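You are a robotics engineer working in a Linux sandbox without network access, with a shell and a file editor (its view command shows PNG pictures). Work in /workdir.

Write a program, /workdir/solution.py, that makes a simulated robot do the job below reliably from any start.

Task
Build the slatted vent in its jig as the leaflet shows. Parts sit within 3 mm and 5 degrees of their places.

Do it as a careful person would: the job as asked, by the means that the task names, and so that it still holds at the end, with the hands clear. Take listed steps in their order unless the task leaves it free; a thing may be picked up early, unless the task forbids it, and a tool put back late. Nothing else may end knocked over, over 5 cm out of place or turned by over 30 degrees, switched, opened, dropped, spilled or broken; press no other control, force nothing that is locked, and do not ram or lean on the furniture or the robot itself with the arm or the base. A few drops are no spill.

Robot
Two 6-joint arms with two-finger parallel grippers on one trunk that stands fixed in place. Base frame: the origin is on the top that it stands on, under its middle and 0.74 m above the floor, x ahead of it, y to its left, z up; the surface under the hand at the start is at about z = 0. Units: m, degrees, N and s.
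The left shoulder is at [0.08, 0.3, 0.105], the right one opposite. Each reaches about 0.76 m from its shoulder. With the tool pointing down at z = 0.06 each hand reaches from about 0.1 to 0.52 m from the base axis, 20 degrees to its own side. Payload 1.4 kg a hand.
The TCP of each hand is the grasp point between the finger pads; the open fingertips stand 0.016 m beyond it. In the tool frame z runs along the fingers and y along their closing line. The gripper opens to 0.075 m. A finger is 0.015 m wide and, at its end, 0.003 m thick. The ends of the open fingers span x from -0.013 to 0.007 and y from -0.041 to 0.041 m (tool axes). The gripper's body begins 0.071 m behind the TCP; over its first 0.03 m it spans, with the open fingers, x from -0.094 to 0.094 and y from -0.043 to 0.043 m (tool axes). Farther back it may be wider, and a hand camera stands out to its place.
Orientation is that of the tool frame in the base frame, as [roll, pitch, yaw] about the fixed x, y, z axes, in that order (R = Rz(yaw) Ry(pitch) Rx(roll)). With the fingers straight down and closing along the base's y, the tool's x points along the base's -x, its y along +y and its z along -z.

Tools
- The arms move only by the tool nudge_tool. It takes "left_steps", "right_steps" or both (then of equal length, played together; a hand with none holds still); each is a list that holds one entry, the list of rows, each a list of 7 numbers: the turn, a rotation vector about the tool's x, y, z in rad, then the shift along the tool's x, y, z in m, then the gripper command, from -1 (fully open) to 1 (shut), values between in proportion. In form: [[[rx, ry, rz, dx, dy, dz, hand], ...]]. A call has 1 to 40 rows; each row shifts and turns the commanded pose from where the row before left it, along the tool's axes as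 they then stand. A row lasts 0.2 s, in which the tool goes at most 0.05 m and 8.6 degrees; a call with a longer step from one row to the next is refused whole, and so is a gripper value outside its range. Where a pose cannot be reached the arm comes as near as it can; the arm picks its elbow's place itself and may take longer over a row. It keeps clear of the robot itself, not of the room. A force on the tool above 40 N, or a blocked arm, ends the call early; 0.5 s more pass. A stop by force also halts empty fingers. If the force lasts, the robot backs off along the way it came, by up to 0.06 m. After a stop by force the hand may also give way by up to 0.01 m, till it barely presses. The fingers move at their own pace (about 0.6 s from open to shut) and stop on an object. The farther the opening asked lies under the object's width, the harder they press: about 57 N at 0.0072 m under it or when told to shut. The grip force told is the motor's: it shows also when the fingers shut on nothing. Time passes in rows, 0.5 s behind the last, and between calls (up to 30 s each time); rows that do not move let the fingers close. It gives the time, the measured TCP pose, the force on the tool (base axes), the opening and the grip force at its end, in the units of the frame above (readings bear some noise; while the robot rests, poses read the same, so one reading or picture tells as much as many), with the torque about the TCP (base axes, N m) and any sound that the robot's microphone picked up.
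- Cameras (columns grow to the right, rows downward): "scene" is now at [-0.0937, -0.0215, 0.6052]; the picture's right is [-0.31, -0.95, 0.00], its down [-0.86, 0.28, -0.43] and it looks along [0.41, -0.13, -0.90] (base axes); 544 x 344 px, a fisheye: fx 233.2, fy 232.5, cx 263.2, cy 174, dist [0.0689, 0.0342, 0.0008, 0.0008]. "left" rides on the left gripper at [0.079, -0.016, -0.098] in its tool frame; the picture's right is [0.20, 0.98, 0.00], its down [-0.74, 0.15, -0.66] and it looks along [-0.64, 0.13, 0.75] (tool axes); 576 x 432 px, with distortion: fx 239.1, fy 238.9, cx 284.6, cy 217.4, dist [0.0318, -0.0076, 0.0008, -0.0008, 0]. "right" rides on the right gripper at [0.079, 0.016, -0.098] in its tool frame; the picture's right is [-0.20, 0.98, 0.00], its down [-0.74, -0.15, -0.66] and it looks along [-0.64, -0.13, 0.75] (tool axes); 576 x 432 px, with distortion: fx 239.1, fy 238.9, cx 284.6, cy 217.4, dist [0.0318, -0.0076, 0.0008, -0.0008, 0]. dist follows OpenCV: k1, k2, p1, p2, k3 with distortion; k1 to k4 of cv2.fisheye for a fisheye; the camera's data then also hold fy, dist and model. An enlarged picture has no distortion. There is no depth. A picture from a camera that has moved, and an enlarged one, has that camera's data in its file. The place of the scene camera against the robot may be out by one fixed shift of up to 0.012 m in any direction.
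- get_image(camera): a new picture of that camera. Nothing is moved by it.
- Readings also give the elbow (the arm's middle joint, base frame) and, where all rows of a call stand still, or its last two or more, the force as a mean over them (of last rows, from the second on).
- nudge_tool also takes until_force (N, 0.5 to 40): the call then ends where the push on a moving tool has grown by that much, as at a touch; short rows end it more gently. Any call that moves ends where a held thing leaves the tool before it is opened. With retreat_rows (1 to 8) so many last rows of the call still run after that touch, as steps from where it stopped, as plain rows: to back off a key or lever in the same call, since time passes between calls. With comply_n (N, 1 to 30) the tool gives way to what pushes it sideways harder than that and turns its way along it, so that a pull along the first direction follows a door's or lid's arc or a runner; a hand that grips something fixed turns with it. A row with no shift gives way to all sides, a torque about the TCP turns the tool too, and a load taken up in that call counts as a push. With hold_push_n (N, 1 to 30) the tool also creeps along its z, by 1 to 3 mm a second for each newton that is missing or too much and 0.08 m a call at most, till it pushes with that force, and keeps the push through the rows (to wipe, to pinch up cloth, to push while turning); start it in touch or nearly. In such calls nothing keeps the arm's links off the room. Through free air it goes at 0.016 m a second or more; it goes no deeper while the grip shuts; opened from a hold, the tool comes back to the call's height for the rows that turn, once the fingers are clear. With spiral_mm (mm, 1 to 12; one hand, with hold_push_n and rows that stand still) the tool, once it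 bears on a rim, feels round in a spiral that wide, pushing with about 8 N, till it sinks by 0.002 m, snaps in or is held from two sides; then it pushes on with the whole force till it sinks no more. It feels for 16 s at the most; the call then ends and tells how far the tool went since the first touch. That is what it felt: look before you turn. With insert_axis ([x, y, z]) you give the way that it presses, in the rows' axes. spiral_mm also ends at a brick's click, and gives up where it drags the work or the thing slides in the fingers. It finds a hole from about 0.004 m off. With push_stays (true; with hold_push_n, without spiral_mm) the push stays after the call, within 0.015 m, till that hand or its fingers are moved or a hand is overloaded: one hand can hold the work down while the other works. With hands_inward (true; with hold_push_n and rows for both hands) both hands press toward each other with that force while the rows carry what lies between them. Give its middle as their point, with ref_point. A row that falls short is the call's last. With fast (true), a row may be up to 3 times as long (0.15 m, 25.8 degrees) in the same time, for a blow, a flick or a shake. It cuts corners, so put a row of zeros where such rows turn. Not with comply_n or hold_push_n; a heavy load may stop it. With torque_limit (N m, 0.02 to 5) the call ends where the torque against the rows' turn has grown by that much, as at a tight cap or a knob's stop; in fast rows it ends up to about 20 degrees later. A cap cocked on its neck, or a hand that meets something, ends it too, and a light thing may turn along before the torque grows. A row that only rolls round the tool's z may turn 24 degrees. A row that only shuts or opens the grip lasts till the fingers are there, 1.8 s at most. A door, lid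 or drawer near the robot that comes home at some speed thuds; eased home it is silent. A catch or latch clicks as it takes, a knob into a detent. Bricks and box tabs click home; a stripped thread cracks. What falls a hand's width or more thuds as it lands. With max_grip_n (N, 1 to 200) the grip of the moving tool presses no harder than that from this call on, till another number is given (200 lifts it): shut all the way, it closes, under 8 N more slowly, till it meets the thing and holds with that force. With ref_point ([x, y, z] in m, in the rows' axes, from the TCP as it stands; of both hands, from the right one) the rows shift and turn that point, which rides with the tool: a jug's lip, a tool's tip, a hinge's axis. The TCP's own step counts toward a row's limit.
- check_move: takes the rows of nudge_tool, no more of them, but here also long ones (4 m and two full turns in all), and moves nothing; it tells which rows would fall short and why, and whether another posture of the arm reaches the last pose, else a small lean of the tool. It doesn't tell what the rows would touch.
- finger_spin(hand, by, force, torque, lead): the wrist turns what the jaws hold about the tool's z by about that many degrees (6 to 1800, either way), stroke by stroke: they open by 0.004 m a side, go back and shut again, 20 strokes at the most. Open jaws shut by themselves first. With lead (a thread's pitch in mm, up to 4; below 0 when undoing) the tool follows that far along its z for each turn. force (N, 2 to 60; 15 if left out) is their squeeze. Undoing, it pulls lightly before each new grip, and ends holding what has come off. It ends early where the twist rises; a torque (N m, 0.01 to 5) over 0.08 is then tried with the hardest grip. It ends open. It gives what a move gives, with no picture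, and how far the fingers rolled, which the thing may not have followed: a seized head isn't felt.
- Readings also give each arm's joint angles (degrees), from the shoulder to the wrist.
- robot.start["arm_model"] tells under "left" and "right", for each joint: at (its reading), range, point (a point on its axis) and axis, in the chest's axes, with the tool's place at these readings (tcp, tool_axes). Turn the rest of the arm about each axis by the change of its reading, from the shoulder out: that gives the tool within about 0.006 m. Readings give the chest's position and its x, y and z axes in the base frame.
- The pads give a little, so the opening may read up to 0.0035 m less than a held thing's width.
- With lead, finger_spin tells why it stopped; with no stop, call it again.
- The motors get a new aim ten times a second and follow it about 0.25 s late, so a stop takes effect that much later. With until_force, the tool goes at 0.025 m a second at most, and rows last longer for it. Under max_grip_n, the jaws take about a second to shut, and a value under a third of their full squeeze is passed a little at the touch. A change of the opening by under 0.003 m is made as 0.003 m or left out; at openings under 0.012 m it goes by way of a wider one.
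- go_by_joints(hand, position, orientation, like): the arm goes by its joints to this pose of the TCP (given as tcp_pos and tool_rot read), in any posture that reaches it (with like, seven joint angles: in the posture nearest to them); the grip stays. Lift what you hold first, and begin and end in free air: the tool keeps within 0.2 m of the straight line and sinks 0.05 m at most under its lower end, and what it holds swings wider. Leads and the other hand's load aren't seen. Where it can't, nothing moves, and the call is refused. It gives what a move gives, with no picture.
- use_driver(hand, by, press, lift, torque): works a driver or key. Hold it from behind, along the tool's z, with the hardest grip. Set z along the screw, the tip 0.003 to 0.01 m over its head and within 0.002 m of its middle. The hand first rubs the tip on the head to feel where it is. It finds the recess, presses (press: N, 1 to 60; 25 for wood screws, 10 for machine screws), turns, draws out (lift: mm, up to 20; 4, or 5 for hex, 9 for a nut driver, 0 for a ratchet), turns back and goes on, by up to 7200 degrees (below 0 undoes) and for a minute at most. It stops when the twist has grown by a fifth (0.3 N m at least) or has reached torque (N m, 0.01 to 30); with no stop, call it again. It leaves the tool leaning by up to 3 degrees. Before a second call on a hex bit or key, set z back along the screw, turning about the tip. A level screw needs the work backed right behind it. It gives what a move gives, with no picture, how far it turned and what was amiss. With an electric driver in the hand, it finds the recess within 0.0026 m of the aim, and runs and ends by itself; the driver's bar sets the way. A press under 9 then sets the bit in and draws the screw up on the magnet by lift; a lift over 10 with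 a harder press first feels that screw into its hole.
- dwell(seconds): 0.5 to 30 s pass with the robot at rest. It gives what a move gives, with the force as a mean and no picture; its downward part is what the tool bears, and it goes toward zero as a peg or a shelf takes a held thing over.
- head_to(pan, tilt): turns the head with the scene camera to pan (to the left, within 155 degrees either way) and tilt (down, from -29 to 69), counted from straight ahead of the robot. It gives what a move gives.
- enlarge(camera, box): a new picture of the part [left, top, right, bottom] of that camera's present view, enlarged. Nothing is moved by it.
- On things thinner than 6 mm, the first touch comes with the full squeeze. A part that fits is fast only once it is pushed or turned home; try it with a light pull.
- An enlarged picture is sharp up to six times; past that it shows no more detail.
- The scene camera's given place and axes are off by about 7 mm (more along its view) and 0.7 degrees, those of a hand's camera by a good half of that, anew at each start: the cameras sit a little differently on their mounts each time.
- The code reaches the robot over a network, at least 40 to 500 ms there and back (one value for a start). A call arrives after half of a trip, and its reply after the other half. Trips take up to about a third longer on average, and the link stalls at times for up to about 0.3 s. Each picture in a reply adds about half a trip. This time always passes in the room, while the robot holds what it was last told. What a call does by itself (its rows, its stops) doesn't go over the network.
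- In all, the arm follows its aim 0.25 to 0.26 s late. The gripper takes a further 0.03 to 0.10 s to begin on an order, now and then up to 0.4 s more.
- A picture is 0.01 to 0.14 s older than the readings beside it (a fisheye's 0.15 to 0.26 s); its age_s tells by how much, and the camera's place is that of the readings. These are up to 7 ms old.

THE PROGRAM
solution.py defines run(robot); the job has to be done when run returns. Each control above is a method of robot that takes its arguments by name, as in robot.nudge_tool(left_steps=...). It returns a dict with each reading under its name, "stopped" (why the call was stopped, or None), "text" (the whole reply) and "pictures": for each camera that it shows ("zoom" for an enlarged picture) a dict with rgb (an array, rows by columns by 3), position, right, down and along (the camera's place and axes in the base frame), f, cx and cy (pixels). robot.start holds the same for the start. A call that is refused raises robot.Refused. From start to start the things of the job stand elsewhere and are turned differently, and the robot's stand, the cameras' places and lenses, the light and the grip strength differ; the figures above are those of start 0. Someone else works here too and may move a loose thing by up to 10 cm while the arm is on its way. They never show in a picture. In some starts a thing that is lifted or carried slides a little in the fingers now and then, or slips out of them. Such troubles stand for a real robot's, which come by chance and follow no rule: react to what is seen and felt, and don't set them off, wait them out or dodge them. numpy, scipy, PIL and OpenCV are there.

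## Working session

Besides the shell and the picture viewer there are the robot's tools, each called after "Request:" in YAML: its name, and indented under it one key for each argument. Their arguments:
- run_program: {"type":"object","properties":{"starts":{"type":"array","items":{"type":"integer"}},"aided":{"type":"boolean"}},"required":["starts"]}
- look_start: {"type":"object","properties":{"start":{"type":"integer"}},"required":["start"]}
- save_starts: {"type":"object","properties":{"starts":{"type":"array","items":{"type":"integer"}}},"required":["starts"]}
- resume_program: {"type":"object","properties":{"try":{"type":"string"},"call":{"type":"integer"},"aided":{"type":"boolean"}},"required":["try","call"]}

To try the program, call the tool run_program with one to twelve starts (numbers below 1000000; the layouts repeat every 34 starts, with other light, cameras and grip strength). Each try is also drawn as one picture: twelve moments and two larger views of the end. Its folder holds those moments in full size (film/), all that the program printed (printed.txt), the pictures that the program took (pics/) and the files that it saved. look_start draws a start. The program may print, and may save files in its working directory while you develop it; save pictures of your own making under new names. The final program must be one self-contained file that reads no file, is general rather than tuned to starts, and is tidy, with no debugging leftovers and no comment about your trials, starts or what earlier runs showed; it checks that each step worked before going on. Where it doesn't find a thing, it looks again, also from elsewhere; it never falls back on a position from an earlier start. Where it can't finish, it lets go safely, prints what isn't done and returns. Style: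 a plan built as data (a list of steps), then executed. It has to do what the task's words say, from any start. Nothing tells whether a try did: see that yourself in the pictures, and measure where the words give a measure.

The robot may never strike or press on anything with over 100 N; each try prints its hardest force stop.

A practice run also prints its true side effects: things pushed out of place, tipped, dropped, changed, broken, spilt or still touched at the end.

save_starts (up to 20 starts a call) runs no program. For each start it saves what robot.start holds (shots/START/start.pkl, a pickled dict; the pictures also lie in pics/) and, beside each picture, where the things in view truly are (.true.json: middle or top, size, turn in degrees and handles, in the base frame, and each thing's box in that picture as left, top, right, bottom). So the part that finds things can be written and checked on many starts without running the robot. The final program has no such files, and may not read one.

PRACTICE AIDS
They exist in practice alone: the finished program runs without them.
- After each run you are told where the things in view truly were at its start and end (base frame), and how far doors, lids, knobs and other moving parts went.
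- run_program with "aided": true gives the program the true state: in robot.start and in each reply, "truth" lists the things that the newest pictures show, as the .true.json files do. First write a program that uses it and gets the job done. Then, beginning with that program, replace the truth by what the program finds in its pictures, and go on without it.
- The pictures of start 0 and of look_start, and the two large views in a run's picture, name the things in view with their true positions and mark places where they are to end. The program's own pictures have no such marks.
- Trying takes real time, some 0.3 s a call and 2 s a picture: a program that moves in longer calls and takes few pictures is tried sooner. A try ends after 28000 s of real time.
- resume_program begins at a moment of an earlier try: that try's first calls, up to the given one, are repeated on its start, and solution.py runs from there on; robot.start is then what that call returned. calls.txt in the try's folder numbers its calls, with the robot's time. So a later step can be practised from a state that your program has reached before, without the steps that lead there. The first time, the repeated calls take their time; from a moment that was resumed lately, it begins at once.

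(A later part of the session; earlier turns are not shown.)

```bash
cd /workdir; cat src/i_grip.py
```

```text
# ---------------------------------------------------------------- holds

# A hold gives the tool's pose in the part's frame, and the part's equal turns with which it may be used.
# A stand is how an arm takes or gives up a hold at one place: with which of those turns, with what tilt
# and opening of the hand, and how far short of home.
Hold = namedtuple("Hold", "cost tool twins")
Stand = namedtuple("Stand", "cost arm hold twin tilt opening short")
LIFT = 0.075
TILTS = (0, 4, -4, 8, -8, 12, -12)


def cheapest(options, count=None):
    return sorted(filter(None, options), key=lambda option: option.cost)[:count]


def width_in(kind, tool):
    """How wide a part is between the fingers of a tool at this pose in the part's frame."""
    return kind.shape.size_in(inv(tool))[1]


def upright_twins(kind):
    return [twin for twin in kind.twins if twin[2, 2] > 0.9]


def hold_from_above(top, depth, offset, heading, lean):
    height = top - depth + 5.6 * MM * abs(np.sin(lean * DEG))
    return pointing_down((offset, 0, height), heading, lean) @ pose(-FINGERTIP)


def holds(kind):
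    """The holds in which a part can be seated: upright, by its faces."""
    twins = upright_twins(kind)
    return cheapest(Hold(abs(offset) / 25 + abs(lean) / 20,
                         hold_from_above(kind.shape.high[2], kind.grip_depth * MM, offset * MM, heading, lean), twins)
                    for offset, lean, heading in itertools.product(kind.grip_offsets, kind.leans, (0, 180)[:3 - min(len(twins), 2)]))


def resting_holds(part):
    """The holds of a part from above, however it rests."""
    posture = posture_of(part)
    length, _, height = part.shape.size_in(posture)
    depth, reach = min(height - 2.4 * MM, 16 * MM), min(length / 2 - 7 * MM, 0.1)
    return cheapest(Hold(abs(share) * reach / 0.06 + abs(lean) / 20,
                         inv(posture) @ hold_from_above(height / 2, depth, share * reach, heading, lean), [pose()])
                    for share, lean, heading in itertools.product(np.linspace(-0.9, 0.9, 7), (0, 15, -15, 30), (0, 180)))


def tilted(tool, degrees):
    """The tool, tipped to one side about its fingertips."""
    return tool @ pose(FINGERTIP) @ rot("x", degrees) @ pose(-FINGERTIP)


def drawn_back(tool, distance):
    return tool @ pose((0, 0, -distance))


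def reach_cost(arm, tool):
    room = room_of(arm.joints_for(tool)) / DEG
    return np.inf if room < 2.5 else max(0.0, 10 - room) / 5


def clearance_cost(clearance):
    return np.inf if clearance < 0 else max(0.0, 1 - clearance / (4 * MM))


def sight_cost(arm, tool, height, obstacles):
    """The cost of things that hide from the hand's camera the point that much above the fingertips."""
    ray = np.linspace(apply(tool, FINGERTIP) + height * UP, (tool @ arm.camera.T)[:3, 3], 20)
    return 1.5 * (obstacles.distances(ray).min() < 0)


def clearance_coming_down(arm, tool, opening, obstacles):
    joints = arm.joints_for(tool)
    return min(arm.clearance(arm.raised(joints, height), opening, obstacles) for height in (0, 0.015, 0.03))


def lifted(arm, tool, height, opening, obstacles):
    """Readings that hold the tool that much higher, with a clear way there; or None. Where it must, the hand leans out."""
    start = arm.joints_for(tool)
    for share in (0, 0.2, 0.4, 0.6, 0.8, 1):
        straight = arm.joints_for(shifted(tool, (0, 0, (1 - share) * height)))
        way = np.linspace(arm.raised(straight, share * height), start, 6)[:max(1, int(height / 0.022))]
        if (room_of(straight) >= min(room_of(start), 6 * DEG) - DEG
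                and all(arm.clearance(joints, opening, obstacles) >= 0 for joints in way)):
            return way[0]
    return None


# ---------------------------------------------------------------- ways

# A way brings a part to its seat, or nearer to it. Its legs are done in turn.
Way = namedtuple("Way", "cost legs")
Pick = namedtuple("Pick", "part stand")
Seat = namedtuple("Seat", "step stand")
HandOver = namedtuple("HandOver", "place giver stand")
Push = namedtuple("Push", "part stand shift")
LetDown = namedtuple("LetDown", "arm")
NO_WAY = Way(9.0, [])


class Planner:
    """Chooses the part, the hands and the holds for a step, and the routes through the air."""

    TUCKED = np.array([0, -10, 85, 82, 0, 0]) * DEG
    RUN_UP = 0.06

    def __init__(self, bench):
        self.bench = bench
        self.failed = []

    def obstacles(self, without=None):
        return Obstacles(self.bench.things(but=without))

    def distrust(self, way):
        """Makes the holds of a way that has failed less welcome."""
        self.failed += [leg.stand for leg in way.legs[:1] if not isinstance(leg, LetDown)]

    def _doubt(self, arm, hold):
        return 0.7 * sum(stand.arm is arm and np.allclose(stand.hold.tool, hold.tool) for stand in self.failed)

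    def way_for(self, step):
        """What to do next for a step. Fallen parts come first: those that lie in the way, then those that it can use."""
        for arm in self.bench.arms:
            if arm.held:
                return (arm.held.kind is step.kind and self.way_from_hand(step, arm)) or self.way_to_rest(arm)
        if step.name in self.bench.seated:
            return self.way_to_press(step)
        room = Obstacles([Part(step.kind, shifted(self.bench.seat(step), self.bench.way_out(step) * share)) for share in (0, 1)])
        for part in self.bench.loose:
            if part.is_adrift and part.kind is not step.kind and room.distances(
                    apply(part.world, part.shape.points), floor=False).min() < 5 * MM:
                for take in cheapest(self._takes(part, resting_holds(part), 1), 1):
                    return Way(take.cost, [Pick(part, take)])
        parts = [part for part in self.bench.loose if part.kind is step.kind]
        for group in ([part for part in parts if part.is_adrift], [part for part in parts if not part.is_adrift]):
            upright = [part for part in group if posture_of(part)[2, 2] > 0.9]
            way = self.straight_way(step, upright)
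            if way.cost > 4:
                way = self.way_by_spot(step, upright, way.cost - 2 if way.legs else way.cost) or way
            if not way.legs:
                way = self.way_by_both_hands(step, group) or way
            if way.cost > 5:
                way = self.way_to_rake(group) or way
            if way.legs:
                return way
        self.bench.doubt(parts)
        raise Setback(f"no hand can bring the {step.name} to its place")

    # -- stands

    def stand_at(self, arm, kind, T, hold, obstacles, budget, tilts=TILTS):
        """The best stand for this hold of a part that rests at T, or None."""
        best, base = None, hold.cost + self._doubt(arm, hold)
        for stand in cheapest(Stand(base + abs(tilt) / 4 + reach_cost(arm, tilted(T @ twin @ hold.tool, tilt)),
                                    arm, hold, twin, tilt, None, 0)
                              for twin, tilt in itertools.product(hold.twins, tilts) if base + abs(tilt) / 4 < budget):
            if stand.cost >= budget:
                break
            tool = tilted(T @ stand.twin @ hold.tool, stand.tilt)
            sight = sight_cost(arm, tool, 0.028, obstacles)
            for spare, extra in ((20 * MM, 0), (13 * MM, 0.3)):
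                opening = width_in(kind, hold.tool) + spare
                cost = stand.cost + sight + extra + clearance_cost(clearance_coming_down(arm, tool, opening, obstacles))
                if cost < budget and lifted(arm, tool, LIFT, opening, obstacles) is not None:
                    best, budget = stand._replace(cost=cost, opening=opening), cost
        return best

    def stand_in_seat(self, arm, step, hold, obstacles, budget):
        """The best stand for bringing the step's part to its seat in this hold, or None."""
        home, way_out = self.bench.seat(step), self.bench.way_out(step)
        opening = max(width_in(step.kind, hold.tool) + 10 * MM, 14 * MM)
        best = None
        for twin in hold.twins if hold.cost < budget else []:
            tool = home @ twin @ hold.tool
            entry = home @ step.ways_in[0][0] @ twin @ hold.tool
            reach = hold.cost + max(reach_cost(arm, tool), reach_cost(arm, shifted(entry, (0, 0, 0.01))))
            for short in np.arange(0, 0.6 * np.linalg.norm(way_out), 2 * MM):
                if reach + short / 0.01 >= budget:
                    break
                joints = arm.joints_for(shifted(tool, unit(way_out) * short))
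                cost = reach + short / 0.01 + clearance_cost(arm.clearance(joints, opening, obstacles) + MM)
                if cost < budget and lifted(arm, entry, LIFT / 2, opening, obstacles) is not None:
                    best, budget = Stand(cost, arm, hold, twin, 0, opening, short), cost
        return best

    def stand_to_touch(self, part, points, obstacles):
        """The best stand for leading the shut fingertips through these points, or None."""
        options = [(abs(lean) / 20 + abs(side) / 20, arm,
                    [pointing_down(point, heading, lean, side) @ pose(-FINGERTIP) for point in points])
                   for arm, heading, lean, side in itertools.product(self.bench.arms, range(0, 360, 15), (0, 15, -15, 30, 40),
                                                                     (0, 15, -15, 30, -30, 40, -40))]
        best, budget = None, 6
        for cost, arm, tools in sorted(options, key=lambda option: option[0]):
            if cost < budget:
                cost += reach_cost(arm, tools[0]) + reach_cost(arm, tools[-1])
            if cost < budget:
                cost += clearance_cost(min([clearance_coming_down(arm, tools[0], 0, self.obstacles())]
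                                           + [arm.clearance(arm.joints_for(tool), 0, obstacles) for tool in tools[1:]]))
            if cost < budget and lifted(arm, tools[0], LIFT, 0, obstacles) is not None:
                best, budget = Stand(cost, arm, Hold(0, inv(part.world) @ tools[0], []), pose(), 0, 0, 0), cost
        return best

    def _takes(self, part, choice, count):
        """For each arm, the best few stands for taking a part where it rests."""
        obstacles, tilts = self.obstacles(), TILTS if part.parent is None else (0,)
        return [stand for arm in self.bench.arms for stand in cheapest(
            (self.stand_at(arm, part.kind, part.world, hold, obstacles, 6, tilts) for hold in choice), count)]

    # -- ways with one hand

    def straight_way(self, step, parts):
        """Takes one of the parts straight to the step's seat."""
        best = NO_WAY
        for part in parts:
            obstacles, others = self.obstacles(), self.obstacles(without=part)
            for hold, arm in itertools.product(holds(step.kind), self.bench.arms):
                change = 0.4 * arm.is_parked - hold.cost
                take = self.stand_at(arm, step.kind, part.world, hold, obstacles, best.cost - 0.4 * arm.is_parked,
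                                     TILTS if part.parent is None else (0,))
                give = take and self.stand_in_seat(arm, step, hold, others, best.cost - take.cost - change)
                if give:
                    best = Way(take.cost + give.cost + change, [Pick(part, take), Seat(step, give)])
        return best

    def _spots(self, part, posture, jig_too):
        """Poses for the part on the bench, or on the empty middle of the jig too, with their distances; the nearest first."""
        jig, (length, width, height), found = self.bench.jig.T, part.shape.size_in(posture), []
        on_jig = jig @ pose((0, 0, JIG_TOP * MM))
        on_bench = [pose((x, jig[1, 3] + y, 0)) for x in np.arange(0.13, 0.52, 0.025) for y in np.arange(-0.5, 0.55, 0.05)]
        arms = [Body("arm", LINK_SHAPES[0], pose(base)) for base in ARM_BASE.values()]
        around = Obstacles(self.bench.things(but=part) + arms)
        outline = box(np.linspace(*both(length / 2), 24), both(width / 2), [0])
        for place, yaw in itertools.product([on_jig] * jig_too + on_bench, range(0, 360, 15)):
            T = place @ rot("z", yaw)
            column = np.vstack([apply(T, outline) + UP * z for z in (0.016 if place is on_jig else 0.003, SHELF_UNDERSIDE)])
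            if around.distances(column, floor=False).min() > 0.015:
                found.append((np.linalg.norm(T[:2, 3] - (jig[:2, 3] + part.world[:2, 3]) / 2), shifted(T, UP * height / 2) @ posture))
        return sorted(found, key=lambda entry: entry[0])

    def _putting_down(self, kind, T, drop=6 * MM):
        return interim_step(kind, inv(self.bench.jig.T) @ T, drop)

    def way_by_spot(self, step, parts, budget):
        """Sets a part down where a second hold can take it to the seat; or None."""
        kind, best = step.kind, None
        for part in parts if kind not in (SLAT, DOWEL) else []:
            others = self.obstacles(without=part)
            lasts = cheapest((self.stand_in_seat(arm, step, hold, others, 3)
                              for hold, arm in itertools.product(holds(kind)[:16], self.bench.arms)), 3)
            takes = cheapest(self._takes(part, holds(kind), 4), 4)
            for distance, T in self._spots(part, pose(), True) if takes and lasts else []:
                for take, last in itertools.product(takes, lasts):
                    cost = 0.3 * take.cost - take.hold.cost + last.cost - last.hold.cost + 3 * distance + 0.3 * (take.arm is not last.arm)
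                    give = self.stand_at(take.arm, kind, T, take.hold, others, budget - cost - last.hold.cost, (0,))
                    again = give and self.stand_at(last.arm, kind, T, last.hold, others, budget - cost - give.cost, (0,))
                    if again:
                        budget = cost + give.cost + again.cost
                        best = Way(max(budget, take.cost), [Pick(part, take), Seat(self._putting_down(kind, T), give)])
        return best

    def way_to_rest(self, arm):
        """Puts what an arm holds into a free place of its holder, on a free spot, or else straight down."""
        part, obstacles, hold = arm.held, self.obstacles(), Hold(0, inv(arm.held.T), [pose()])
        posture = min(all_postures(part.kind), key=lambda posture: (posture @ hold.tool)[2, 2])
        steps = [self._putting_down(part.kind, T) for _, T in self._spots(part, posture, False)]
        if posture[2, 2] > 0.9:
            steps = [self._putting_down(part.kind, T, 12 * MM) for T in self.bench.free_places(part.kind)] + steps
            hold = hold._replace(twins=upright_twins(part.kind))
        gives = ((step, self.stand_in_seat(arm, step, hold, obstacles, budget))
                 for budget, step in itertools.product((2, 6), steps))
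        for step, give in itertools.islice((entry for entry in gives if entry[1]), 12):
            entry = self.bench.seat(step) @ step.ways_in[0][0] @ give.twin @ hold.tool
            if self.route(arm, lifted(arm, entry, LIFT / 2, arm.opening, obstacles)):
                return Way(give.cost, [Seat(step, give)])
        return Way(NO_WAY.cost, [LetDown(arm)])

    def way_to_press(self, step):
        """Presses on a seated part where it stands out most."""
        part, axis = self.bench.seated[step.name], unit(self.bench.way_out(step))
        along = part.world[:3, 0] * np.sign(part.world[:3, 0] @ axis)
        top = part.world[:3, 3] + axis * part.shape.high[2]
        for share in (0.6, 0.4, 0):
            point = top + along * share * (part.shape.high[0] - 5 * MM) + 5 * MM * UP
            stand = self.stand_to_touch(part, [point, point - axis * part.stand_out], self.obstacles(without=part))
            if stand:
                shift = self.bench.jig.T[:3, :3] @ step.nestle * 2.5 - axis * (part.stand_out + 4 * MM) - 5 * MM * UP
                return Way(stand.cost, [Push(part, stand, shift)])
        raise Setback(f"no hand can press the {step.name} home")

    def way_to_rake(self, parts):
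        """Pushes a part that is hard to take over the bench, to where it is easier; or None."""
        def ease(part):
            choice = holds(part.kind) if posture_of(part)[2, 2] > 0.9 else resting_holds(part)
            return min((take.cost for take in self._takes(part, choice, 1)), default=NO_WAY.cost)

        options = []
        for part in parts:
            now, posture, T, others = ease(part), posture_of(part), part.T, self.obstacles(without=part)
            rest, size = part.world @ inv(posture), part.shape.size_in(posture)
            for angle, length in itertools.product(range(0, 360, 45), (0.045, 0.09)) if part.parent is None and now > 2 else []:
                local = rot("z", angle)[:3, 0]
                way, half = unit(rest[:3, :3] @ local * (1, 1, 0)), 0.5 / np.abs(local / size).max()
                swept = np.vstack([part.shape.points[::5] @ T[:3, :3].T + T[:3, 3] + way * far
                                   for far in np.arange(0.01, length + 0.012, 0.01)])
                if others.distances(swept + 3 * MM * UP, floor=False).min() < 0:
                    continue
                part.T = shifted(T, way * length)
                after, part.T = ease(part) + 10 * length + 0.3 * (angle % 180 != 90), T
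                for gap in (0.012, 0.018) if after < now - 0.5 else []:
                    start = rest[:3, 3] - way * (half + gap) + UP * (min(6 * MM, 0.55 * size[2]) - size[2] / 2)
                    stand = self.stand_to_touch(part, np.linspace(start, start + way * (gap + length), 4), others)
                    options.append(stand and Way(after + stand.cost / 2, [Push(part, stand, way * (gap + length))]))
        return next(iter(cheapest(options)), None)

    # -- ways with both hands

    def way_by_both_hands(self, step, parts):
        """Takes a part as it lies and passes it to the other hand, if possible in a hold fit for the seat; or None."""
        pairs = []
        for part in parts:
            others = self.obstacles(without=part)
            lasts = [self.stand_in_seat(arm, step, hold, others, 5) or Stand(hold.cost + 5, arm, hold, pose(), 0, 0, 0)
                     for hold, arm in itertools.product(holds(step.kind)[:24], self.bench.arms)]
            pairs += [(take, last, [Pick(part, take)])
                      for take, last in itertools.product(self._takes(part, resting_holds(part), 24), lasts)]
        return self._passing(step.kind, pairs)

    def way_from_hand(self, step, arm):
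        """Seats the part that an arm holds, or passes it to a hand that can; or None."""
        obstacles, hold = self.obstacles(), Hold(0, inv(arm.held.T), upright_twins(step.kind))
        give = self.stand_in_seat(arm, step, hold, obstacles, 5)
        if give:
            return Way(give.cost, [Seat(step, give)])
        first = Stand(0, arm, hold, pose(), 0, arm.opening + 0.02, 0)
        lasts = cheapest(self.stand_in_seat(other, step, hold, obstacles, 5)
                         for hold, other in itertools.product(holds(step.kind), self.bench.arms))
        return self._passing(step.kind, [(first, last, []) for last in lasts])

    def _passing(self, kind, pairs):
        """The way through the cheapest pair of stands in which a part can pass from one hand to the other, or None."""
        pairs = sorted((pair for pair in pairs if pair[0].arm is not pair[1].arm), key=lambda pair: pair[0].cost + pair[1].cost)
        for (first, last, legs), twin in itertools.product(pairs[:600], kind.twins[::1 + len(kind.twins) // 24]):
            stand = last._replace(twin=twin, opening=width_in(kind, last.hold.tool) + 22 * MM)
            place = self._meeting_place(kind, first, stand) if self._hands_fit(first, stand) else None
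            if place is not None:
                return Way(first.cost, legs + [HandOver(place, first.arm, stand)])
        return None

    def _hands_fit(self, first, second):
        """Whether two hands keep clear of each other while one comes up to a part and the other leaves it."""
        for away, near in ((0, 0), (0, 0.02), (0.02, 0), (0, 0.045), (0.045, 0)):
            T = inv(drawn_back(first.hold.tool, away)) @ drawn_back(second.twin @ second.hold.tool, near)
            if (first.arm.gap_to(second.arm, T, first.opening, second.opening) < 6 * MM
                    or second.arm.gap_to(first.arm, inv(T), second.opening, first.opening) < 6 * MM):
                return False
        return True

    def _meeting_place(self, kind, *stands):
        """A pose of the part in the air at which both hands, each from its own side, reach it with ease; or None."""
        obstacles, options = self.obstacles(), []
        for yaw, pitch, roll in itertools.product(range(0, 360, 30), range(-60, 61, 30), range(0, 360, 15)):
            R = rot("z", yaw) @ rot("y", pitch) @ rot("x", roll)
            tools = [(stand.arm, R @ stand.twin @ stand.hold.tool) for stand in stands]
            if all(tool[2, 2] < 0.1 and tool[1, 2] * ARM_BASE[arm.hand][1] < 0 for arm, tool in tools):
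                for place in ((0.26, 0, 0.2), (0.34, 0, 0.17)):
                    ends = [(arm, arm.joints_for(drawn_back(shifted(tool, place), back)))
                            for arm, tool in tools for back in (0, self.RUN_UP)]
                    options.append((min(room_of(joints) for _, joints in ends), shifted(R, place), ends))
        for room, T, ends in sorted(options, key=lambda option: -option[0]):
            if (room > 8 * DEG and obstacles.distances(apply(T, kind.shape.points[::5])).min() > 0.02
                    and all(arm.clearance(joints, 0.06, obstacles) > 0.012 for arm, joints in ends)):
                return T
        return None

    # -- routes

    def route(self, arm, goal):
        """Readings that lead clear of everything to the goal, or None. From beneath a shelf the hand first draws back."""
        if goal is None:
            return None
        other = [body for each in self.bench.arms if each is not arm for body in each.bodies + [each.held] if body]
        obstacles = Obstacles(self.bench.things() + other)
        load = apply(arm.held.T, arm.held.shape.points[::5]) if arm.held else None

        def clearance(joints):
            gap = arm.clearance(joints, arm.opening, obstacles)
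            if load is not None:
                points = apply(arm.pose_at(joints), load)
                gap = min(gap, obstacles.distances(points).min() - 3 * MM, arm.gap_to_itself(joints, points) - 5 * MM)
            return gap

        def tucked(joints, share):
            return joints + share * (self.TUCKED - joints) * [0, 1, 1, 1, 1, 0]

        ends = [(arm.pose_at(joints)[:3, 3], clearance(joints)) for joints in (arm.joints, goal)]
        starts = [arm.joints] + [arm.joints_for(shifted(arm.tool.T, (-back, 0, 0))) for back in (0.04, 0.08, 0.13)]
        tucks = sorted(itertools.product((0, 0.15, 0.35, 0.6, 1), repeat=2), key=sum)
        least, best = -8 * MM, None
        for start, (first, last) in itertools.product([start for start in starts if room_of(start) > 0] or starts[:1], tucks):
            path, worst = [arm.joints, start, tucked(start, first), tucked(goal, last), goal], 0.0
            for joints in (joints for a, b in zip(path, path[1:])
                           for joints in np.linspace(a, b, int(np.abs(b - a).max() / (2.5 * DEG)) + 2)[1:]):
                place = arm.pose_at(joints)[:3, 3]
                need = min(0.015, *(gap - 2 * MM + 0.2 * np.linalg.norm(place - end) for end, gap in ends))
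                worst = min(worst, clearance(joints) - need)
                if worst <= least:
                    break
            if worst > least:
                least, best = worst, path[1:]
            if least == 0:
                break
        return best
```

```bash
cd /workdir; cat src/f_find.py; cat src/debug.py
```

```text
# ---------------------------------------------------------------- finding things on the bench

CELL = 2 * MM
BENCH_X, BENCH_Y = np.arange(0.04, 0.68, CELL), np.arange(-0.76, 0.76, CELL)


def on_a_top(T, mm, degrees, loose=0.01):
    """Covariance of a thing at T that may slide and turn on a level top, and rise or tip by `loose`."""
    axes = np.kron(np.eye(2), T[:3, :3].T)
    return axes @ spread((mm, mm, loose), (loose, loose, degrees)) @ axes.T


def postures(kind, lying):
    """The different ways in which a part rests with the same footprint, upright or lying."""
    tip = pose() if not lying else rot("y" if kind is DOWEL else "x", 90)
    found = []
    for flip in BOX_TURNS:
        if not any(apart(tip @ flip, other @ twin)[1] < DEG for other in found for twin in kind.twins):
            found.append(tip @ flip)
    return found


def all_postures(kind):
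    return postures(kind, False) + postures(kind, True)


def posture_of(part):
    """The part's pose in the nearest level frame; of its equal turns, the part is given the one that fits."""
    twin, posture = max(itertools.product(part.kind.twins, all_postures(part.kind)),
                        key=lambda pair: round((part.world @ pair[0] @ inv(pair[1]))[2, 2], 4))
    part.T, part.cov = part.T @ twin, spread_from(twin, part.cov)
    return posture


def is_near(kind, A, B, mm, degrees):
    """Whether two poses of a part are about the same, but for its equal turns."""
    return apart(A, B)[0] < mm * MM and any(apart(A, B @ twin)[1] < degrees * DEG for twin in kind.twins)


def look_alikes(kind):
    return [other for other in KIT if np.allclose(other.shape.high, kind.shape.high)]


def shading(views, part, others):
    """How much darker the views are where an upright jamb's top should be hollow than where it should be whole."""
    if len(look_alikes(part.kind)) < 2 or abs(part.world[2, 2]) < 0.7:
        return 0.0
    points, hollow = part.shape.face(part.world[2, :3])
    points, total = apply(part.world, points), 0.0
    for view in views:
        eye, pixels = view.camera.world[:3, 3], view.pixels_of(points)
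        shown = view.inside(pixels, 2) & (first_hits(others, eye, points - eye)[0] > 1)
        if (shown & ~hollow).any():
            light = np.log(sample(view.rgb, pixels[shown]).mean(1) + 12)
            darker = np.clip((np.median(light[~hollow[shown]]) - light) / 0.2, -1, 1)
            total += darker @ (hollow[shown] - hollow[shown].mean())
    return total


def best_reading(views, part, others, kinds):
    """Of the kinds and postures that have a part's outline, the one that the views bear out best, with its fit."""
    readings = [Part(kind, part.T @ flip, part.parent, part.cov) for kind in kinds for flip in postures(kind, False)]
    fits = [Fit(views, [reading], others + [reading], [reading]).run((4,)) for reading in readings]
    return max(zip(readings, fits), key=lambda pair: pair[1].evidence() + 2 * shading(views, pair[0], others))


class Survey:
    """Enlarged pictures that cover the bench, and the search for things by their colour and edges."""

    FLOORS = np.array([0, JIG_TOP, (JIG_TOP + FRAME_TOP) / 2, FRAME_TOP]) * MM

    def __init__(self, views, mistaken, jig):
        self.views, self.mistaken, self.jig = views, mistaken, jig
        self.eye = views[0].camera.world[:3, 3]
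        features = [np.dstack([chroma(view.rgb), np.log(view.rgb.mean(2) + 12)]) for view in views]
        seen = np.concatenate([self._from_above(view, image, 0)[0][::8, ::8].reshape(-1, 3)
                               for view, image in zip(views, features)])
        seen = seen[seen.any(1)]
        blue = seen[:, 0] < np.percentile(seen[:, 0], 5) + 0.2
        bench = np.median(seen[blue], axis=0)
        self.odds = []
        for image in features:
            odds = {colour: np.exp(-0.5 * (((image - bench - mean) / sd) ** 2).sum(2)).astype(np.float32)
                    for colour, (mean, sd) in COLOURS.items()}
            total = sum(odds.values()) + 1e-4
            self.odds.append({colour: value / total for colour, value in odds.items()})

    @staticmethod
    def _from_above(view, image, height):
        """An image laid out over the bench's cells at a height, and which cells it covers."""
        C = view.camera.world
        ahead = C[:2, 3] + C[:2, 2] * (height - C[2, 3]) / C[2, 2]
        points = np.c_[ahead + box(both(0.05), both(0.05), [0])[:, :2], np.full(4, height)]
        cells = (points[:, 1::-1] - (BENCH_Y[0], BENCH_X[0])) / CELL
        warp = cv2.getPerspectiveTransform(np.float32(view.pixels_of(points)), np.float32(cells))
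        return [cv2.warpPerspective(np.float32(layer), warp, (len(BENCH_Y), len(BENCH_X)))
                for layer in (image, np.ones(image.shape[:2]))]

    def _plan(self, masks, height):
        """The masks seen from above. Once the jig is known, the shelves and what lies beside the bench are left out."""
        layers, covers = zip(*[self._from_above(view, mask, height) for view, mask in zip(self.views, masks)])
        plan = np.float32(sum(layers) / np.maximum(sum(covers), 1))
        if self.jig:
            y = self.eye[1] + (BENCH_Y - self.eye[1]) / (1 - height / self.eye[2]) - self.jig.T[1, 3]
            plan *= (BENCH_X - self.jig.T[0, 3] < BENCH_AREA[0])[:, None] & (y > BENCH_AREA[1]) & (y < BENCH_AREA[2])
        return plan

    def _masks(self, colours, known):
        """Where each view shows the colours; what known things cover counts neither for nor against."""
        masks = [sum(odds[colour] for colour in colours) for odds in self.odds]
        for view, mask in zip(self.views, masks):
            for body in known:
                if apply(inv(view.camera.world), body.corners())[:, 2].min() > 0.02:
                    outline = cv2.convexHull(np.int32(np.rint(view.pixels_of(body.corners()))))
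                    cover = cv2.fillConvexPoly(np.zeros(mask.shape, np.uint8), outline, 1) > 0
                    mask[cover] = np.minimum(mask[cover], 0.35) if body.shape.colour in colours else np.maximum(mask[cover], 0.35)
        return masks

    def footprints(self, colours, size, floor, known, count):
        """The likeliest places (x, y, yaw) of a block of these colours and this size, standing on a floor."""
        masks = self._masks(colours, known)
        plan = np.min([self._plan(masks, floor + share * size[2]) for share in (0.1, 0.5, 0.95)], axis=0)
        rows, columns = np.nonzero(cv2.blur(plan, (3, 3)) > 0.55)
        if not len(rows):
            return []
        filled = np.c_[columns, rows, np.ones(len(rows))]
        inner = np.maximum(np.rint(size[:2] / CELL).astype(int) - 1, 1) // 2 * 2 + 1
        outer = inner + 8
        peaks = []
        for yaw in np.arange(0, 180, np.clip(0.6 / size[:2].max(), 2.5, 8)):
            spin = cv2.getRotationMatrix2D((0, 0), -yaw, 1)
            spin[:, 2] = outer[::-1] / 2 - (filled @ spin.T).min(0)
            turned = cv2.warpAffine(plan, spin, np.int32((filled @ spin.T).max(0) + outer[::-1] / 2).tolist())
            within, around = (cv2.boxFilter(turned, -1, cells[::-1].tolist(), normalize=False, borderType=cv2.BORDER_CONSTANT)
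                              for cells in (inner, outer))
            score = within / inner.prod() - 0.6 * (around - within) / (outer.prod() - inner.prod())
            rows, columns = np.nonzero((score > 0.3) & (score == cv2.dilate(score, np.ones((7, 7), np.uint8))))
            cells = np.c_[columns, rows, np.ones(len(rows))] @ cv2.invertAffineTransform(spin).T
            peaks += [(score[r, c], BENCH_X[0] + CELL * v, BENCH_Y[0] + CELL * u, yaw)
                      for r, c, (u, v) in zip(rows, columns, cells)]
        places = []
        for _, x, y, yaw in sorted(peaks, reverse=True):
            if len(places) < count and all(np.hypot(x - p, y - q) + abs((yaw - r + 90) % 180 - 90) * DEG * size[:2].max() / 2
                                           > 0.02 for p, q, r in places):
                places.append((x, y, yaw))
        return places

    def find_fixture(self, name, shape, known, holder=None, camera=None):
        """A fixture and the parts that a holder offers, or None. With camera, that frame is fitted too."""
        colours = [shape.colour] + ([holder.kind.shape.colour] if holder else [])
        fits = []
        for x, y, yaw in self.footprints(colours, shape.high - shape.low, 0, known, 5):
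            T = pose((x, y, 0)) @ rot("z", (yaw + 90) % 180 - 90)
            fixture = Body(name, shape, T, cov=on_a_top(T, 8, 2))
            things = [fixture] + [Part(holder.kind, place, fixture) for place in (holder.places if holder else [])]
            fits.append(Fit(self.views, things, known + things, [fixture]).run((24, 8, 4), search=True))
        fit = max(fits, key=Fit.evidence, default=None)
        if fit and camera:
            fit = Fit(self.views, fit.watched, fit.bodies, fit.frames + [camera]).run((10, 4))
        if fit is None or fit.support()[0] < 0.36:
            return None
        fit.watched[0].cov = on_a_top(fit.watched[0].T, 1, 0.4)
        return fit.watched

    def find_part(self, kinds, known, may_have_fallen):
        """The best borne-out part that is of one of these kinds and not among the known things, or None.

        It stands upright on the bench or, if it may have fallen, lies on any side and on top of anything.
        """
        found = []
        for kind in kinds:
            alike = [other for other in look_alikes(kind) if other in kinds]
            if kind is alike[0]:
                found += [self._confirm(guess, alike, known) for guess in self._guesses(kind, known, may_have_fallen)]
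        return max(filter(None, found), key=lambda entry: entry[0], default=(0, None))[1]

    def _guesses(self, kind, known, may_have_fallen):
        size = kind.shape.size_in(pose())
        standing = [pose((x, y, size[2] / 2)) @ rot("z", yaw)
                    for x, y, yaw in self.footprints([kind.shape.colour], size, 0, known, 6)]
        fallen = [Part(kind, T, cov=spread(4, 6 if kind is DOWEL else (7, 3, 3)), is_adrift=True)
                  for T in (self._fallen_poses(kind, known, standing) if may_have_fallen else [])]
        return [Part(kind, T, cov=on_a_top(T, 4, 3)) for T in standing] + fallen

    def _fallen_poses(self, kind, known, tried):
        poses = list(tried)
        for lying, floor in itertools.product((False, True), self.FLOORS):
            posture = postures(kind, lying)[0]
            size = kind.shape.size_in(posture)
            for x, y, yaw in self.footprints([kind.shape.colour], size, floor, known, 3):
                T = self._at_rest(kind, pose((x, y, floor + size[2] / 2)) @ rot("z", yaw) @ posture, posture, known)
                if T is not None and not any(is_near(kind, T, other, 5, 5) for other in poses):
                    poses.append(T)
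        return poses[len(tried):]

    def _at_rest(self, kind, T, posture, known):
        """How a part that is seen at T would rest on the known things; None if that is not at about this height."""
        middle, along, size = T[:3, 3], (T @ inv(posture))[:3, 0], kind.shape.size_in(posture)
        level = pose(middle) @ rot("z", np.arctan2(along[1], along[0]) / DEG)
        grid = box(*[np.linspace(-half, half, int(half / 0.003) + 2) for half in size[:2] / 2 - MM], [0])
        sky = middle * (1, 1, 0) + 5 * UP
        tops = 5 * (1 - np.minimum(first_hits([body for body in known if body.exact], sky,
                                              apply(level, grid) * (1, 1, 0) - sky)[0], 1))
        height, *slopes = linprog([1, 0, 0], -np.c_[np.ones(len(grid)), grid[:, :2]], -tops, bounds=(None, None)).x
        rest = level @ rot("y", -np.arctan(slopes[0]) / DEG) @ rot("x", np.arctan(slopes[1]) / DEG)
        rise, sight = height + size[2] / 2 / rest[2, 2] - middle[2], middle - self.eye
        aside = np.cross(sight, along)
        rest[:3, :3] = turn(-UP * (aside @ rest[:3, 0]) / (aside @ np.cross(UP, rest[:3, 0]))) @ rest[:3, :3]
        return shifted(rest, sight * rise / sight[2]) @ posture if abs(rise) < 0.014 else None

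    def _confirm(self, guess, kinds, known):
        """Fits a guess; gives how clearly the views bear it out and the part, or None if they do not."""
        if Fit(self.views, [guess], known + [guess], [guess]).run((14, 5), search=True).support()[0] < 0.25:
            return None
        part, fit = best_reading(self.views, guess, known, kinds)
        support, count = fit.support()
        support -= 0.08 * sum(other.kind is part.kind and is_near(part.kind, other.T, part.T, 8, 8) for other in self.mistaken)
        if support < 0.45:
            return None
        if guess.is_adrift:
            part.is_adrift, part.cov = True, 4 * fit.cov_of(part) + spread(1.5, 1.5)
            posture = posture_of(part)
            rest = self._at_rest(part.kind, part.T, posture, known)
            is_at_rest = rest is not None and is_near(part.kind, rest, part.T, 6, 9)
            part.T, support = (rest, support - 0.03) if is_at_rest else (part.T, support - 0.1)
        else:
            part.cov = on_a_top(part.T, 1.5, 0.6, 0.05)
        filling = self.filling(part, known)
        return ((support - 0.3) * np.sqrt(count) * filling ** 2, part) if filling > 0.6 else None

    def colour_seen(self, part, others, if_nowhere):
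        """How well the part's colour shows (0 to 1) where it should stand out from what is behind it."""
        inner, colour, values = apply(part.world, 0.7 * part.shape.points[::4]), part.shape.colour, []
        is_alike = np.array([body.shape.colour == colour for body in others] + [False])
        for view, odds in zip(self.views, self.odds):
            eye, pixels = view.camera.world[:3, 3], view.pixels_of(inner)
            distance, behind = first_hits(others, eye, inner - eye)
            shown = view.inside(pixels) & (distance > 1) & ~is_alike[behind]
            values += list(sample(odds[colour] + odds["holder"] * (colour == "pine"), pixels)[shown])
        return np.mean(values) if len(values) > 10 else if_nowhere

    def filling(self, part, known):
        """How well the part's colour shows where the part should be; nil if a known thing takes its place."""
        overlap = -Obstacles(known).distances(apply(part.world, 0.7 * part.shape.points[::4])).min()
        return self.colour_seen(part, known, 0) if overlap < (3.5 if part.is_adrift else 1.5) * MM else 0

    def find_leaflet(self):
        """The leaflet that leans behind the jig, by the line of its foot; or None."""
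        paper = cv2.blur(self._plan(self._masks(["paper"], []), 0), (3, 5)) > 0.7
        paper &= (BENCH_X > self.jig.T[0, 3] + 0.12)[:, None] & (np.abs(BENCH_Y - self.jig.T[1, 3]) < 0.3)
        columns = np.flatnonzero(paper.any(0))
        if len(columns) < 50:
            return None
        xs, ys = BENCH_X[paper[:, columns].argmax(0)] - 4 * MM, BENCH_Y[columns] - np.median(BENCH_Y[columns])
        lines = [(np.percentile(xs - slope * ys, 15), slope) for slope in np.linspace(-0.3, 0.3, 41)]
        x, slope = max(lines, key=lambda line: (np.abs(xs - line[0] - line[1] * ys) < 3 * MM).sum())
        T = pose((x, np.median(BENCH_Y[columns]), 0)) @ rot("z", -np.arctan(slope) / DEG) @ rot("y", LEAFLET_LEAN)
        return Body("leaflet", LEAFLET, T, exact=False)


class Obstacles:
    """The boxes round some bodies, for clearance checks."""

    def __init__(self, bodies):
        middles = [body.world @ pose((body.shape.low + body.shape.high) / 2) for body in bodies]
        self.back = np.array([inv(T) for T in middles]).reshape(-1, 4, 4)
        self.halves = np.array([(body.shape.high - body.shape.low) / 2 for body in bodies]).reshape(-1, 1, 3)

    def distances(self, points, floor=True):
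        """Each point's distance from the nearest box or from the bench (0.03 at most); negative inside."""
        middle = (points.min(0) + points.max(0)) / 2
        radius = np.linalg.norm(points - middle, axis=1).max()
        beyond = np.abs(self.back[:, :3, :3] @ middle + self.back[:, :3, 3]) - self.halves[:, 0]
        near = np.linalg.norm(np.maximum(beyond, 0), axis=1) < radius + 0.03
        back = self.back[near]
        beyond = np.abs(points @ back[:, :3, :3].transpose(0, 2, 1) + back[:, None, :3, 3]) - self.halves[near]
        distance = np.sqrt((np.maximum(beyond, 0) ** 2).sum(2)) + np.minimum(beyond.max(2), 0)
        return np.minimum(distance.min(0, initial=0.03), points[:, 2] if floor else 0.03)
# ---- development only: logging, overlays, checkpoints
import json,pickle,time,os,traceback,io
np.set_printoptions(precision=2,suppress=True,linewidth=220)
RESUME=None; STOP=None; PICS=True; VERB=False; DROPS={}
#CONFIG
class Proxy:
    def __init__(s,r): s.r=r; s.start=r.start; s.Refused=r.Refused; s.n=0; s.pics=0; s.truth=[]; s.clock=0; s.last=None
    def __getattr__(s,k):
        def f(**kw):
            s.n+=1; s.pics+=k in('get_image','enlarge'); rep=getattr(s.r,k)(**kw); s.clock=rep.get('clock',s.clock); s.last=rep
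            if rep.get('truth') and rep.get('pictures'): s.truth=rep['truth']
            if rep.get('stopped'): log('STOPPED',rep['stopped'])
            snd=[l for l in rep.get('text','').splitlines() if 'sound' in l.lower() or 'heard' in l.lower()]
            if snd: log('SOUND',snd)
            return rep
        return f
_T0=time.time(); _P=None; _L=None; _depth=0
def log(*a):
    global _L
    if _L is None: _L=open('log.txt','w')
    print('%4d %5.0f'%(_P.n if _P else 0,_P.clock if _P else 0),' '*_depth+' '.join(str(x) for x in a),file=_L,flush=True)
def s6(d): return '[%5.1f %5.1f %5.1f|%5.2f %5.2f %5.2f]'%(*(d[:3]*1e3),*(d[3:]/DEG))
def registry():
    g=globals(); R={k:v for k,v in g.items() if isinstance(v,(type,Shape,Kind,Holder))}
    for k in KIT: R['shape '+k.name]=k.shape
    for h in (RACK,BLOCK): R['shape '+h.name]=h.shape
    for nm,L in (('SH',SHELVES),('ST',STAND),('LK',LINK_SHAPES),('FL',FINGERS['left']),('FR',FINGERS['right'])):
        for i,v in enumerate(L): R[nm+str(i)]=v
    R['robot']=_P; R['Refused']=_P.Refused; return R
def save(b,name):
    ids={id(v):k for k,v in registry().items()}
    class P(pickle.Pickler):
        def persistent_id(s,o): return ids.get(id(o))
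    P(open(name,'wb')).dump(b)
def load(name):
    R=registry()
    class U(pickle.Unpickler):
        def persistent_load(s,k): return R[k]
    return U(open(name,'rb')).load()
def draw(fit,view,label=''):
    im=np.clip(view.rgb,0,255).astype(np.uint8)[:,:,::-1].copy()
    for e in fit.edges:
        if e.view is not view: continue
        px=project(view.lens,apply(inv(view.camera.world)@e.body.world,e.points)); s=e.support()
        for p,q in zip(px,s): cv2.circle(im,tuple(int(v) for v in np.rint(p*16)),10,(0,255,0) if q>0.3 else (0,0,255),-1,cv2.LINE_AA,4)
    cv2.putText(im,label,(5,15),0,0.5,(0,255,255),1)
    return im
def wrap(cls,name,before=None,after=None,indent=0):
    if not hasattr(cls,name): return
    f=getattr(cls,name)
    def g(self,*a,**k):
        global _depth
        c=before(self,*a,**k) if before else None
        _depth+=indent
        try: r=f(self,*a,**k)
        except Setback as e:
            if not getattr(e,'told',0): log('SETBACK',e); e.told=1
            raise
        finally: _depth-=indent
        if after: after(self,c,r,*a,**k)
        return r
    setattr(cls,name,g)
_B=None; _STEP=None; _GOAL=None
def to_true(bench):
    y0=min((.05,0,-.05,-.1),key=lambda y:abs(y-bench.jig.T[1,3])); return pose((.312,y0,0))@inv(bench.jig.T)
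def truth_of(bench,part):
    c=(to_true(bench)@part.world)[:3,3]
    ts=[t for t in _P.truth if part.name in t['name'] and 'centre' in t]
    if not ts: return ''
    t=min(ts,key=lambda t:np.linalg.norm(t['centre']-c)); return 'est-true %s y%s t%s'%(((c-t['centre'])*1e3).round(1),t.get('yaw'),t.get('tilt'))
def after_look(bench,c,fit,arm,*a,**k):
    m='look %s inn %s sup %.2f/%d'%(arm.hand[0],s6(step_between(c,arm.tool.T)),*fit.support())
    if arm.held:
        m+=' held %.2f/%d %s'%(*fit.support(arm.held),s6(step_between(_HOLD,arm.held.T)) if _HOLD is not None else '')
        if _GOAL is not None and _GOAL.kind is arm.held.kind:
            h=bench.seat(_GOAL); tw=min(arm.held.kind.twins,key=lambda t:apart(h@t,arm.held.world)[1]); W=arm.held.world@inv(tw)
            if apart(h,W)[0]<0.12: m+=' seat '+s6(np.r_[W[:3,3]-h[:3,3],turn_of(W@inv(h))])
        m+=' '+truth_of(bench,arm.held)
    elif _PART is not None and _PART in fit.watched:
        m+=' part %.2f/%d %s %s'%(*fit.support(_PART),s6(step_between(_HOLD,inv(arm.tool.T)@_PART.world)) if _PART in bench.loose or _PART.is_adrift else '',truth_of(bench,_PART))
    low=[(p.name,)+tuple(np.round(fit.support(p),2)) for p in bench.loose if fit.support(p)[1]>=40 and fit.support(p)[0]<0.38 and p.parent is None]
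    log(m); json.dump(_P.truth,open('lk/%04d.json'%_P.n,'w'),default=list)
    if low: log('LOW',[(a,float(b),int(c)) for a,b,c in low])
    if PICS:
        os.makedirs('ov',exist_ok=True)
        for i,v in enumerate(fit.views): cv2.imwrite('ov/%04d_%d.jpg'%(_P.n,i),draw(fit,v,str(_P.n)),[1,88])
_HOLD=None; _PART=None
def tell(s):
    h=s.hold.tool
    return '%s cost %.1f z %s tip %s tilt %s open %.0f short %.0f'%(s.arm.hand,s.cost,h[:3,2].round(2),((h@pose(FINGERTIP))[:3,3]*1e3).round(),s.tilt,s.opening*1e3,s.short*1e3)
def before_pick(b,part,s):
    global _HOLD,_PART
    _HOLD=inv(s.hold.tool); _PART=part
    log('PICK',part.name,'at',(part.world[:3,3]*1e3).round(),'up',part.world[2,:3].round(2),tell(s))
def before_push(b,part,s,shift):
    global _HOLD,_PART
    _HOLD=inv(s.hold.tool); _PART=part
    log('PUSH',part.name,'at',(part.world[:3,3]*1e3).round(),'by',(shift*1e3).round(),tell(s))
def before_hand(b,place,giver,s):
    global _HOLD,_PART
    _HOLD=inv(s.twin@s.hold.tool); _PART=giver.held
    log('HAND_OVER',(place[:3,3]*1e3).round(),tell(s))
def before_seat(b,st,s):
    global _GOAL,_HOLD
    _GOAL=st; _HOLD=inv(s.hold.tool); log('INSERT' if st.name in STEPS else 'SET_DOWN',(b.bench.seat(st)[:3,3]*1e3).round(),tell(s))
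def before_do(b,st):
    global _STEP
    save(b,'state_%d.pkl'%_P.n)
    if st is not _STEP: log('==== STEP',st.name,'real %.0fs'%(time.time()-_T0))
    _STEP=st
_travel=Builder.travel
def travel(b,arm,goal):
    if arm.held and _STEP and _STEP.name in DROPS and goal is not None:
        f=DROPS.pop(_STEP.name)
        if f is None: f=np.random.default_rng([int(abs(v)*1e4) for v in _P.start['left_tcp_pos']]+[_P.n]).random()
        path=np.array([arm.joints]+(b.planner.route(arm,goal) or [arm.joints+1e-3])); d=np.r_[0,np.cumsum(np.abs(np.diff(path,axis=0)).max(1)+1e-9)]
        mid=np.array([np.interp(f*d[-1],d,c) for c in path.T]); arm.go([q for q,e in zip(path[1:],d[1:]) if e<f*d[-1]]+[mid])
        log('INJECT drop',round(f,2),(arm.held.world[:3,3]*1e3).round()); arm.set_opening(arm.opening+0.014); arm.set_opening(0)
        raise Setback('injected drop')
    _travel(b,arm,goal)
Builder.travel=travel
def force(arm): return 'F%s'%np.round(_P.last[arm.hand+'_force'])
def after_follow(c,part):
    d=step_between(c,part.T)
    if np.abs(d[:3]).max()>2e-3 or np.abs(d[3:]).max()>1.5*DEG: log('SLID',s6(d))
_ff=Bench._follow_load
def _fl(part,views,bodies):
    c=part.T.copy(); _ff(part,views,bodies); after_follow(c,part)
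Bench._follow_load=staticmethod(_fl)
def after_view(a,c,v):
    st=_P.start; m=inv(a._pose_in(st))@camera_pose(st['pictures'][a.hand])
    T=camera_pose(v.lens)@inv(m); R=tool_pose(a.hand,a.joints); d=np.r_[T[:3,3]-R[:3,3],step_between(R,T)[3:]]
    if np.abs(d[3:]).max()>0.17*DEG: log('DRIFT',s6(d))
wrap(Arm,'view',None,after_view)
def before_look(b,arm,*a,**k):
    os.makedirs('lk',exist_ok=True); save((b,arm,a,_P.pics,_STEP and _STEP.name),'lk/%04d.pkl'%(_P.n+1)); return arm.tool.T.copy()
wrap(Bench,'look',before_look,after_look)
for nm in ('enter','push_home','back_out'): wrap(Seating,nm,(lambda nm:lambda b,*a,**k:log(nm.upper()))(nm))
wrap(Builder,'pick',before_pick,indent=1)
wrap(Builder,'push',before_push,indent=1)
wrap(Builder,'hand_over',before_hand,indent=1)
wrap(Builder,'seat',before_seat,indent=1)
wrap(Builder,'advance',before_do)
for nm in ('recover','search','withdraw'): wrap(Builder,nm,(lambda nm:lambda b,*a,**k:log(nm.upper()))(nm),indent=1)
wrap(Planner,'way_for',lambda *a:time.time(),lambda p,c,r,st:time.time()-c>3 and log('planned in %.0fs'%(time.time()-c)))
wrap(Bench,'find_in_seat',lambda b,st,l:st.name in b.seated,lambda b,c,r,st,l:not c and st.name in b.seated and log('FOUND_IN_SEAT',st.name,b.seated[st.name].stand_out))
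wrap(Bench,'_fit_in_guides',None,lambda b,c,r,p,st,v:log('presence %.1f'%r))
wrap(Arm,'go',None,lambda s,c,r,path,**k:log('go',s.hand[0],'n',len(path),'miss',(s.joints-path[-1])/DEG))
wrap(Arm,'settle',lambda s,j,*a:(j-s.joints)*s.FINE/DEG,lambda s,c,r,j,f,*a:a or log('settle',c,'left',(j-s.joints)*s.FINE/DEG))
wrap(Arm,'follow',None,lambda s,c,r,path,**k:log('follow miss',(s.joints-path[-1])/DEG,force(s)))
wrap(Arm,'lower',lambda s,q,**k:s.joints.copy(),lambda s,c,r,q,**k:log('lower %.1f mm, short %.1f'%((q-c[1])*s.lever(s.joints)*1e3,(q-s.joints[1])*s.lever(s.joints)*1e3),'others',(s.joints-c)/DEG,force(s)))
wrap(Arm,'send',None,lambda s,c,r,cmds:VERB and log('    send',len(cmds),'cmd-read',(s.command+s.sag-s.joints)/DEG,'read',s.joints/DEG))
wrap(Arm,'wiggle',None,lambda s,c,r,j,z:log('wiggle',z,force(s)))
wrap(Arm,'set_opening',None,lambda s,c,r,o:log('opening %.1f -> %.1f'%(o*1e3,s.opening*1e3),force(s)))
wrap(Arm,'calibrate_camera',lambda s:s.camera.T.copy(),lambda s,c,r:log('mount',c[:3,3]*1e3,s6(step_between(c,s.camera.T))))
def after_survey(b,c,r,*a,**k):
    miss={k.name:b.missing(k) for k in KIT if b.missing(k)}
    log('SURVEY missing',miss,'jig',b.jig.T[:2,3]*1e3,[(p.name,((to_true(b)@p.world)[:3,3]*1e3).round().tolist(),p.world[2,:3].round(2).tolist(),truth_of(b,p)) for p in b.loose if p.is_adrift])
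    save((b,_SURVEY.views),'survey_%d.pkl'%_P.n)
_si=Survey.__init__
def _sn(s,*a):
    global _SURVEY
    _SURVEY=s; _si(s,*a)
Survey.__init__=_sn
wrap(Bench,'find_missing',None,after_survey)
wrap(Bench,'check_seated',None,lambda b,c,r,arm,st:(p:=b.seated[st.name]) and log('SEATED',st.name,'out %.1f'%(p.stand_out*1e3),truth_of(b,p),s6(np.r_[(inv(b.jig.T)@p.T)[:3,3]-st.home[:3,3],min((turn_of(inv(b.jig.T)@p.T@t@inv(st.home)) for t in p.kind.twins),key=np.linalg.norm)])))
_run=run
def run(robot):
    global _P,Builder,PLAN
    _P=Proxy(robot)
    if 'random' in DROPS:
        g=np.random.default_rng([int(abs(v)*1e4) for v in robot.start['left_tcp_pos']]); kinds=DROPS.pop('random')
        for k in g.permutation(len(kinds))[:DROPS.pop('n',2)]: DROPS[g.choice([s.name for s in PLAN if s.kind.name==kinds[k]])]=None
        log('DROPS',DROPS)
    if STOP: PLAN=PLAN[:[s.name for s in PLAN].index(STOP)+1]
    if RESUME:
        b=load(RESUME); _P.n=int(RESUME.split('_')[-1][:-4]); b.troubles=(Setback,robot.Refused,np.linalg.LinAlgError); b.prepare=lambda:b.__dict__.pop('prepare'); cls=Builder; Builder=lambda r:b
        globals()['BuilderClass']=cls
    try: _run(_P)
    except Exception as e:
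        log(traceback.format_exc()); print('FAILED',_STEP and _STEP.name,repr(e))
    log('END real %.0fs'%(time.time()-_T0))
```

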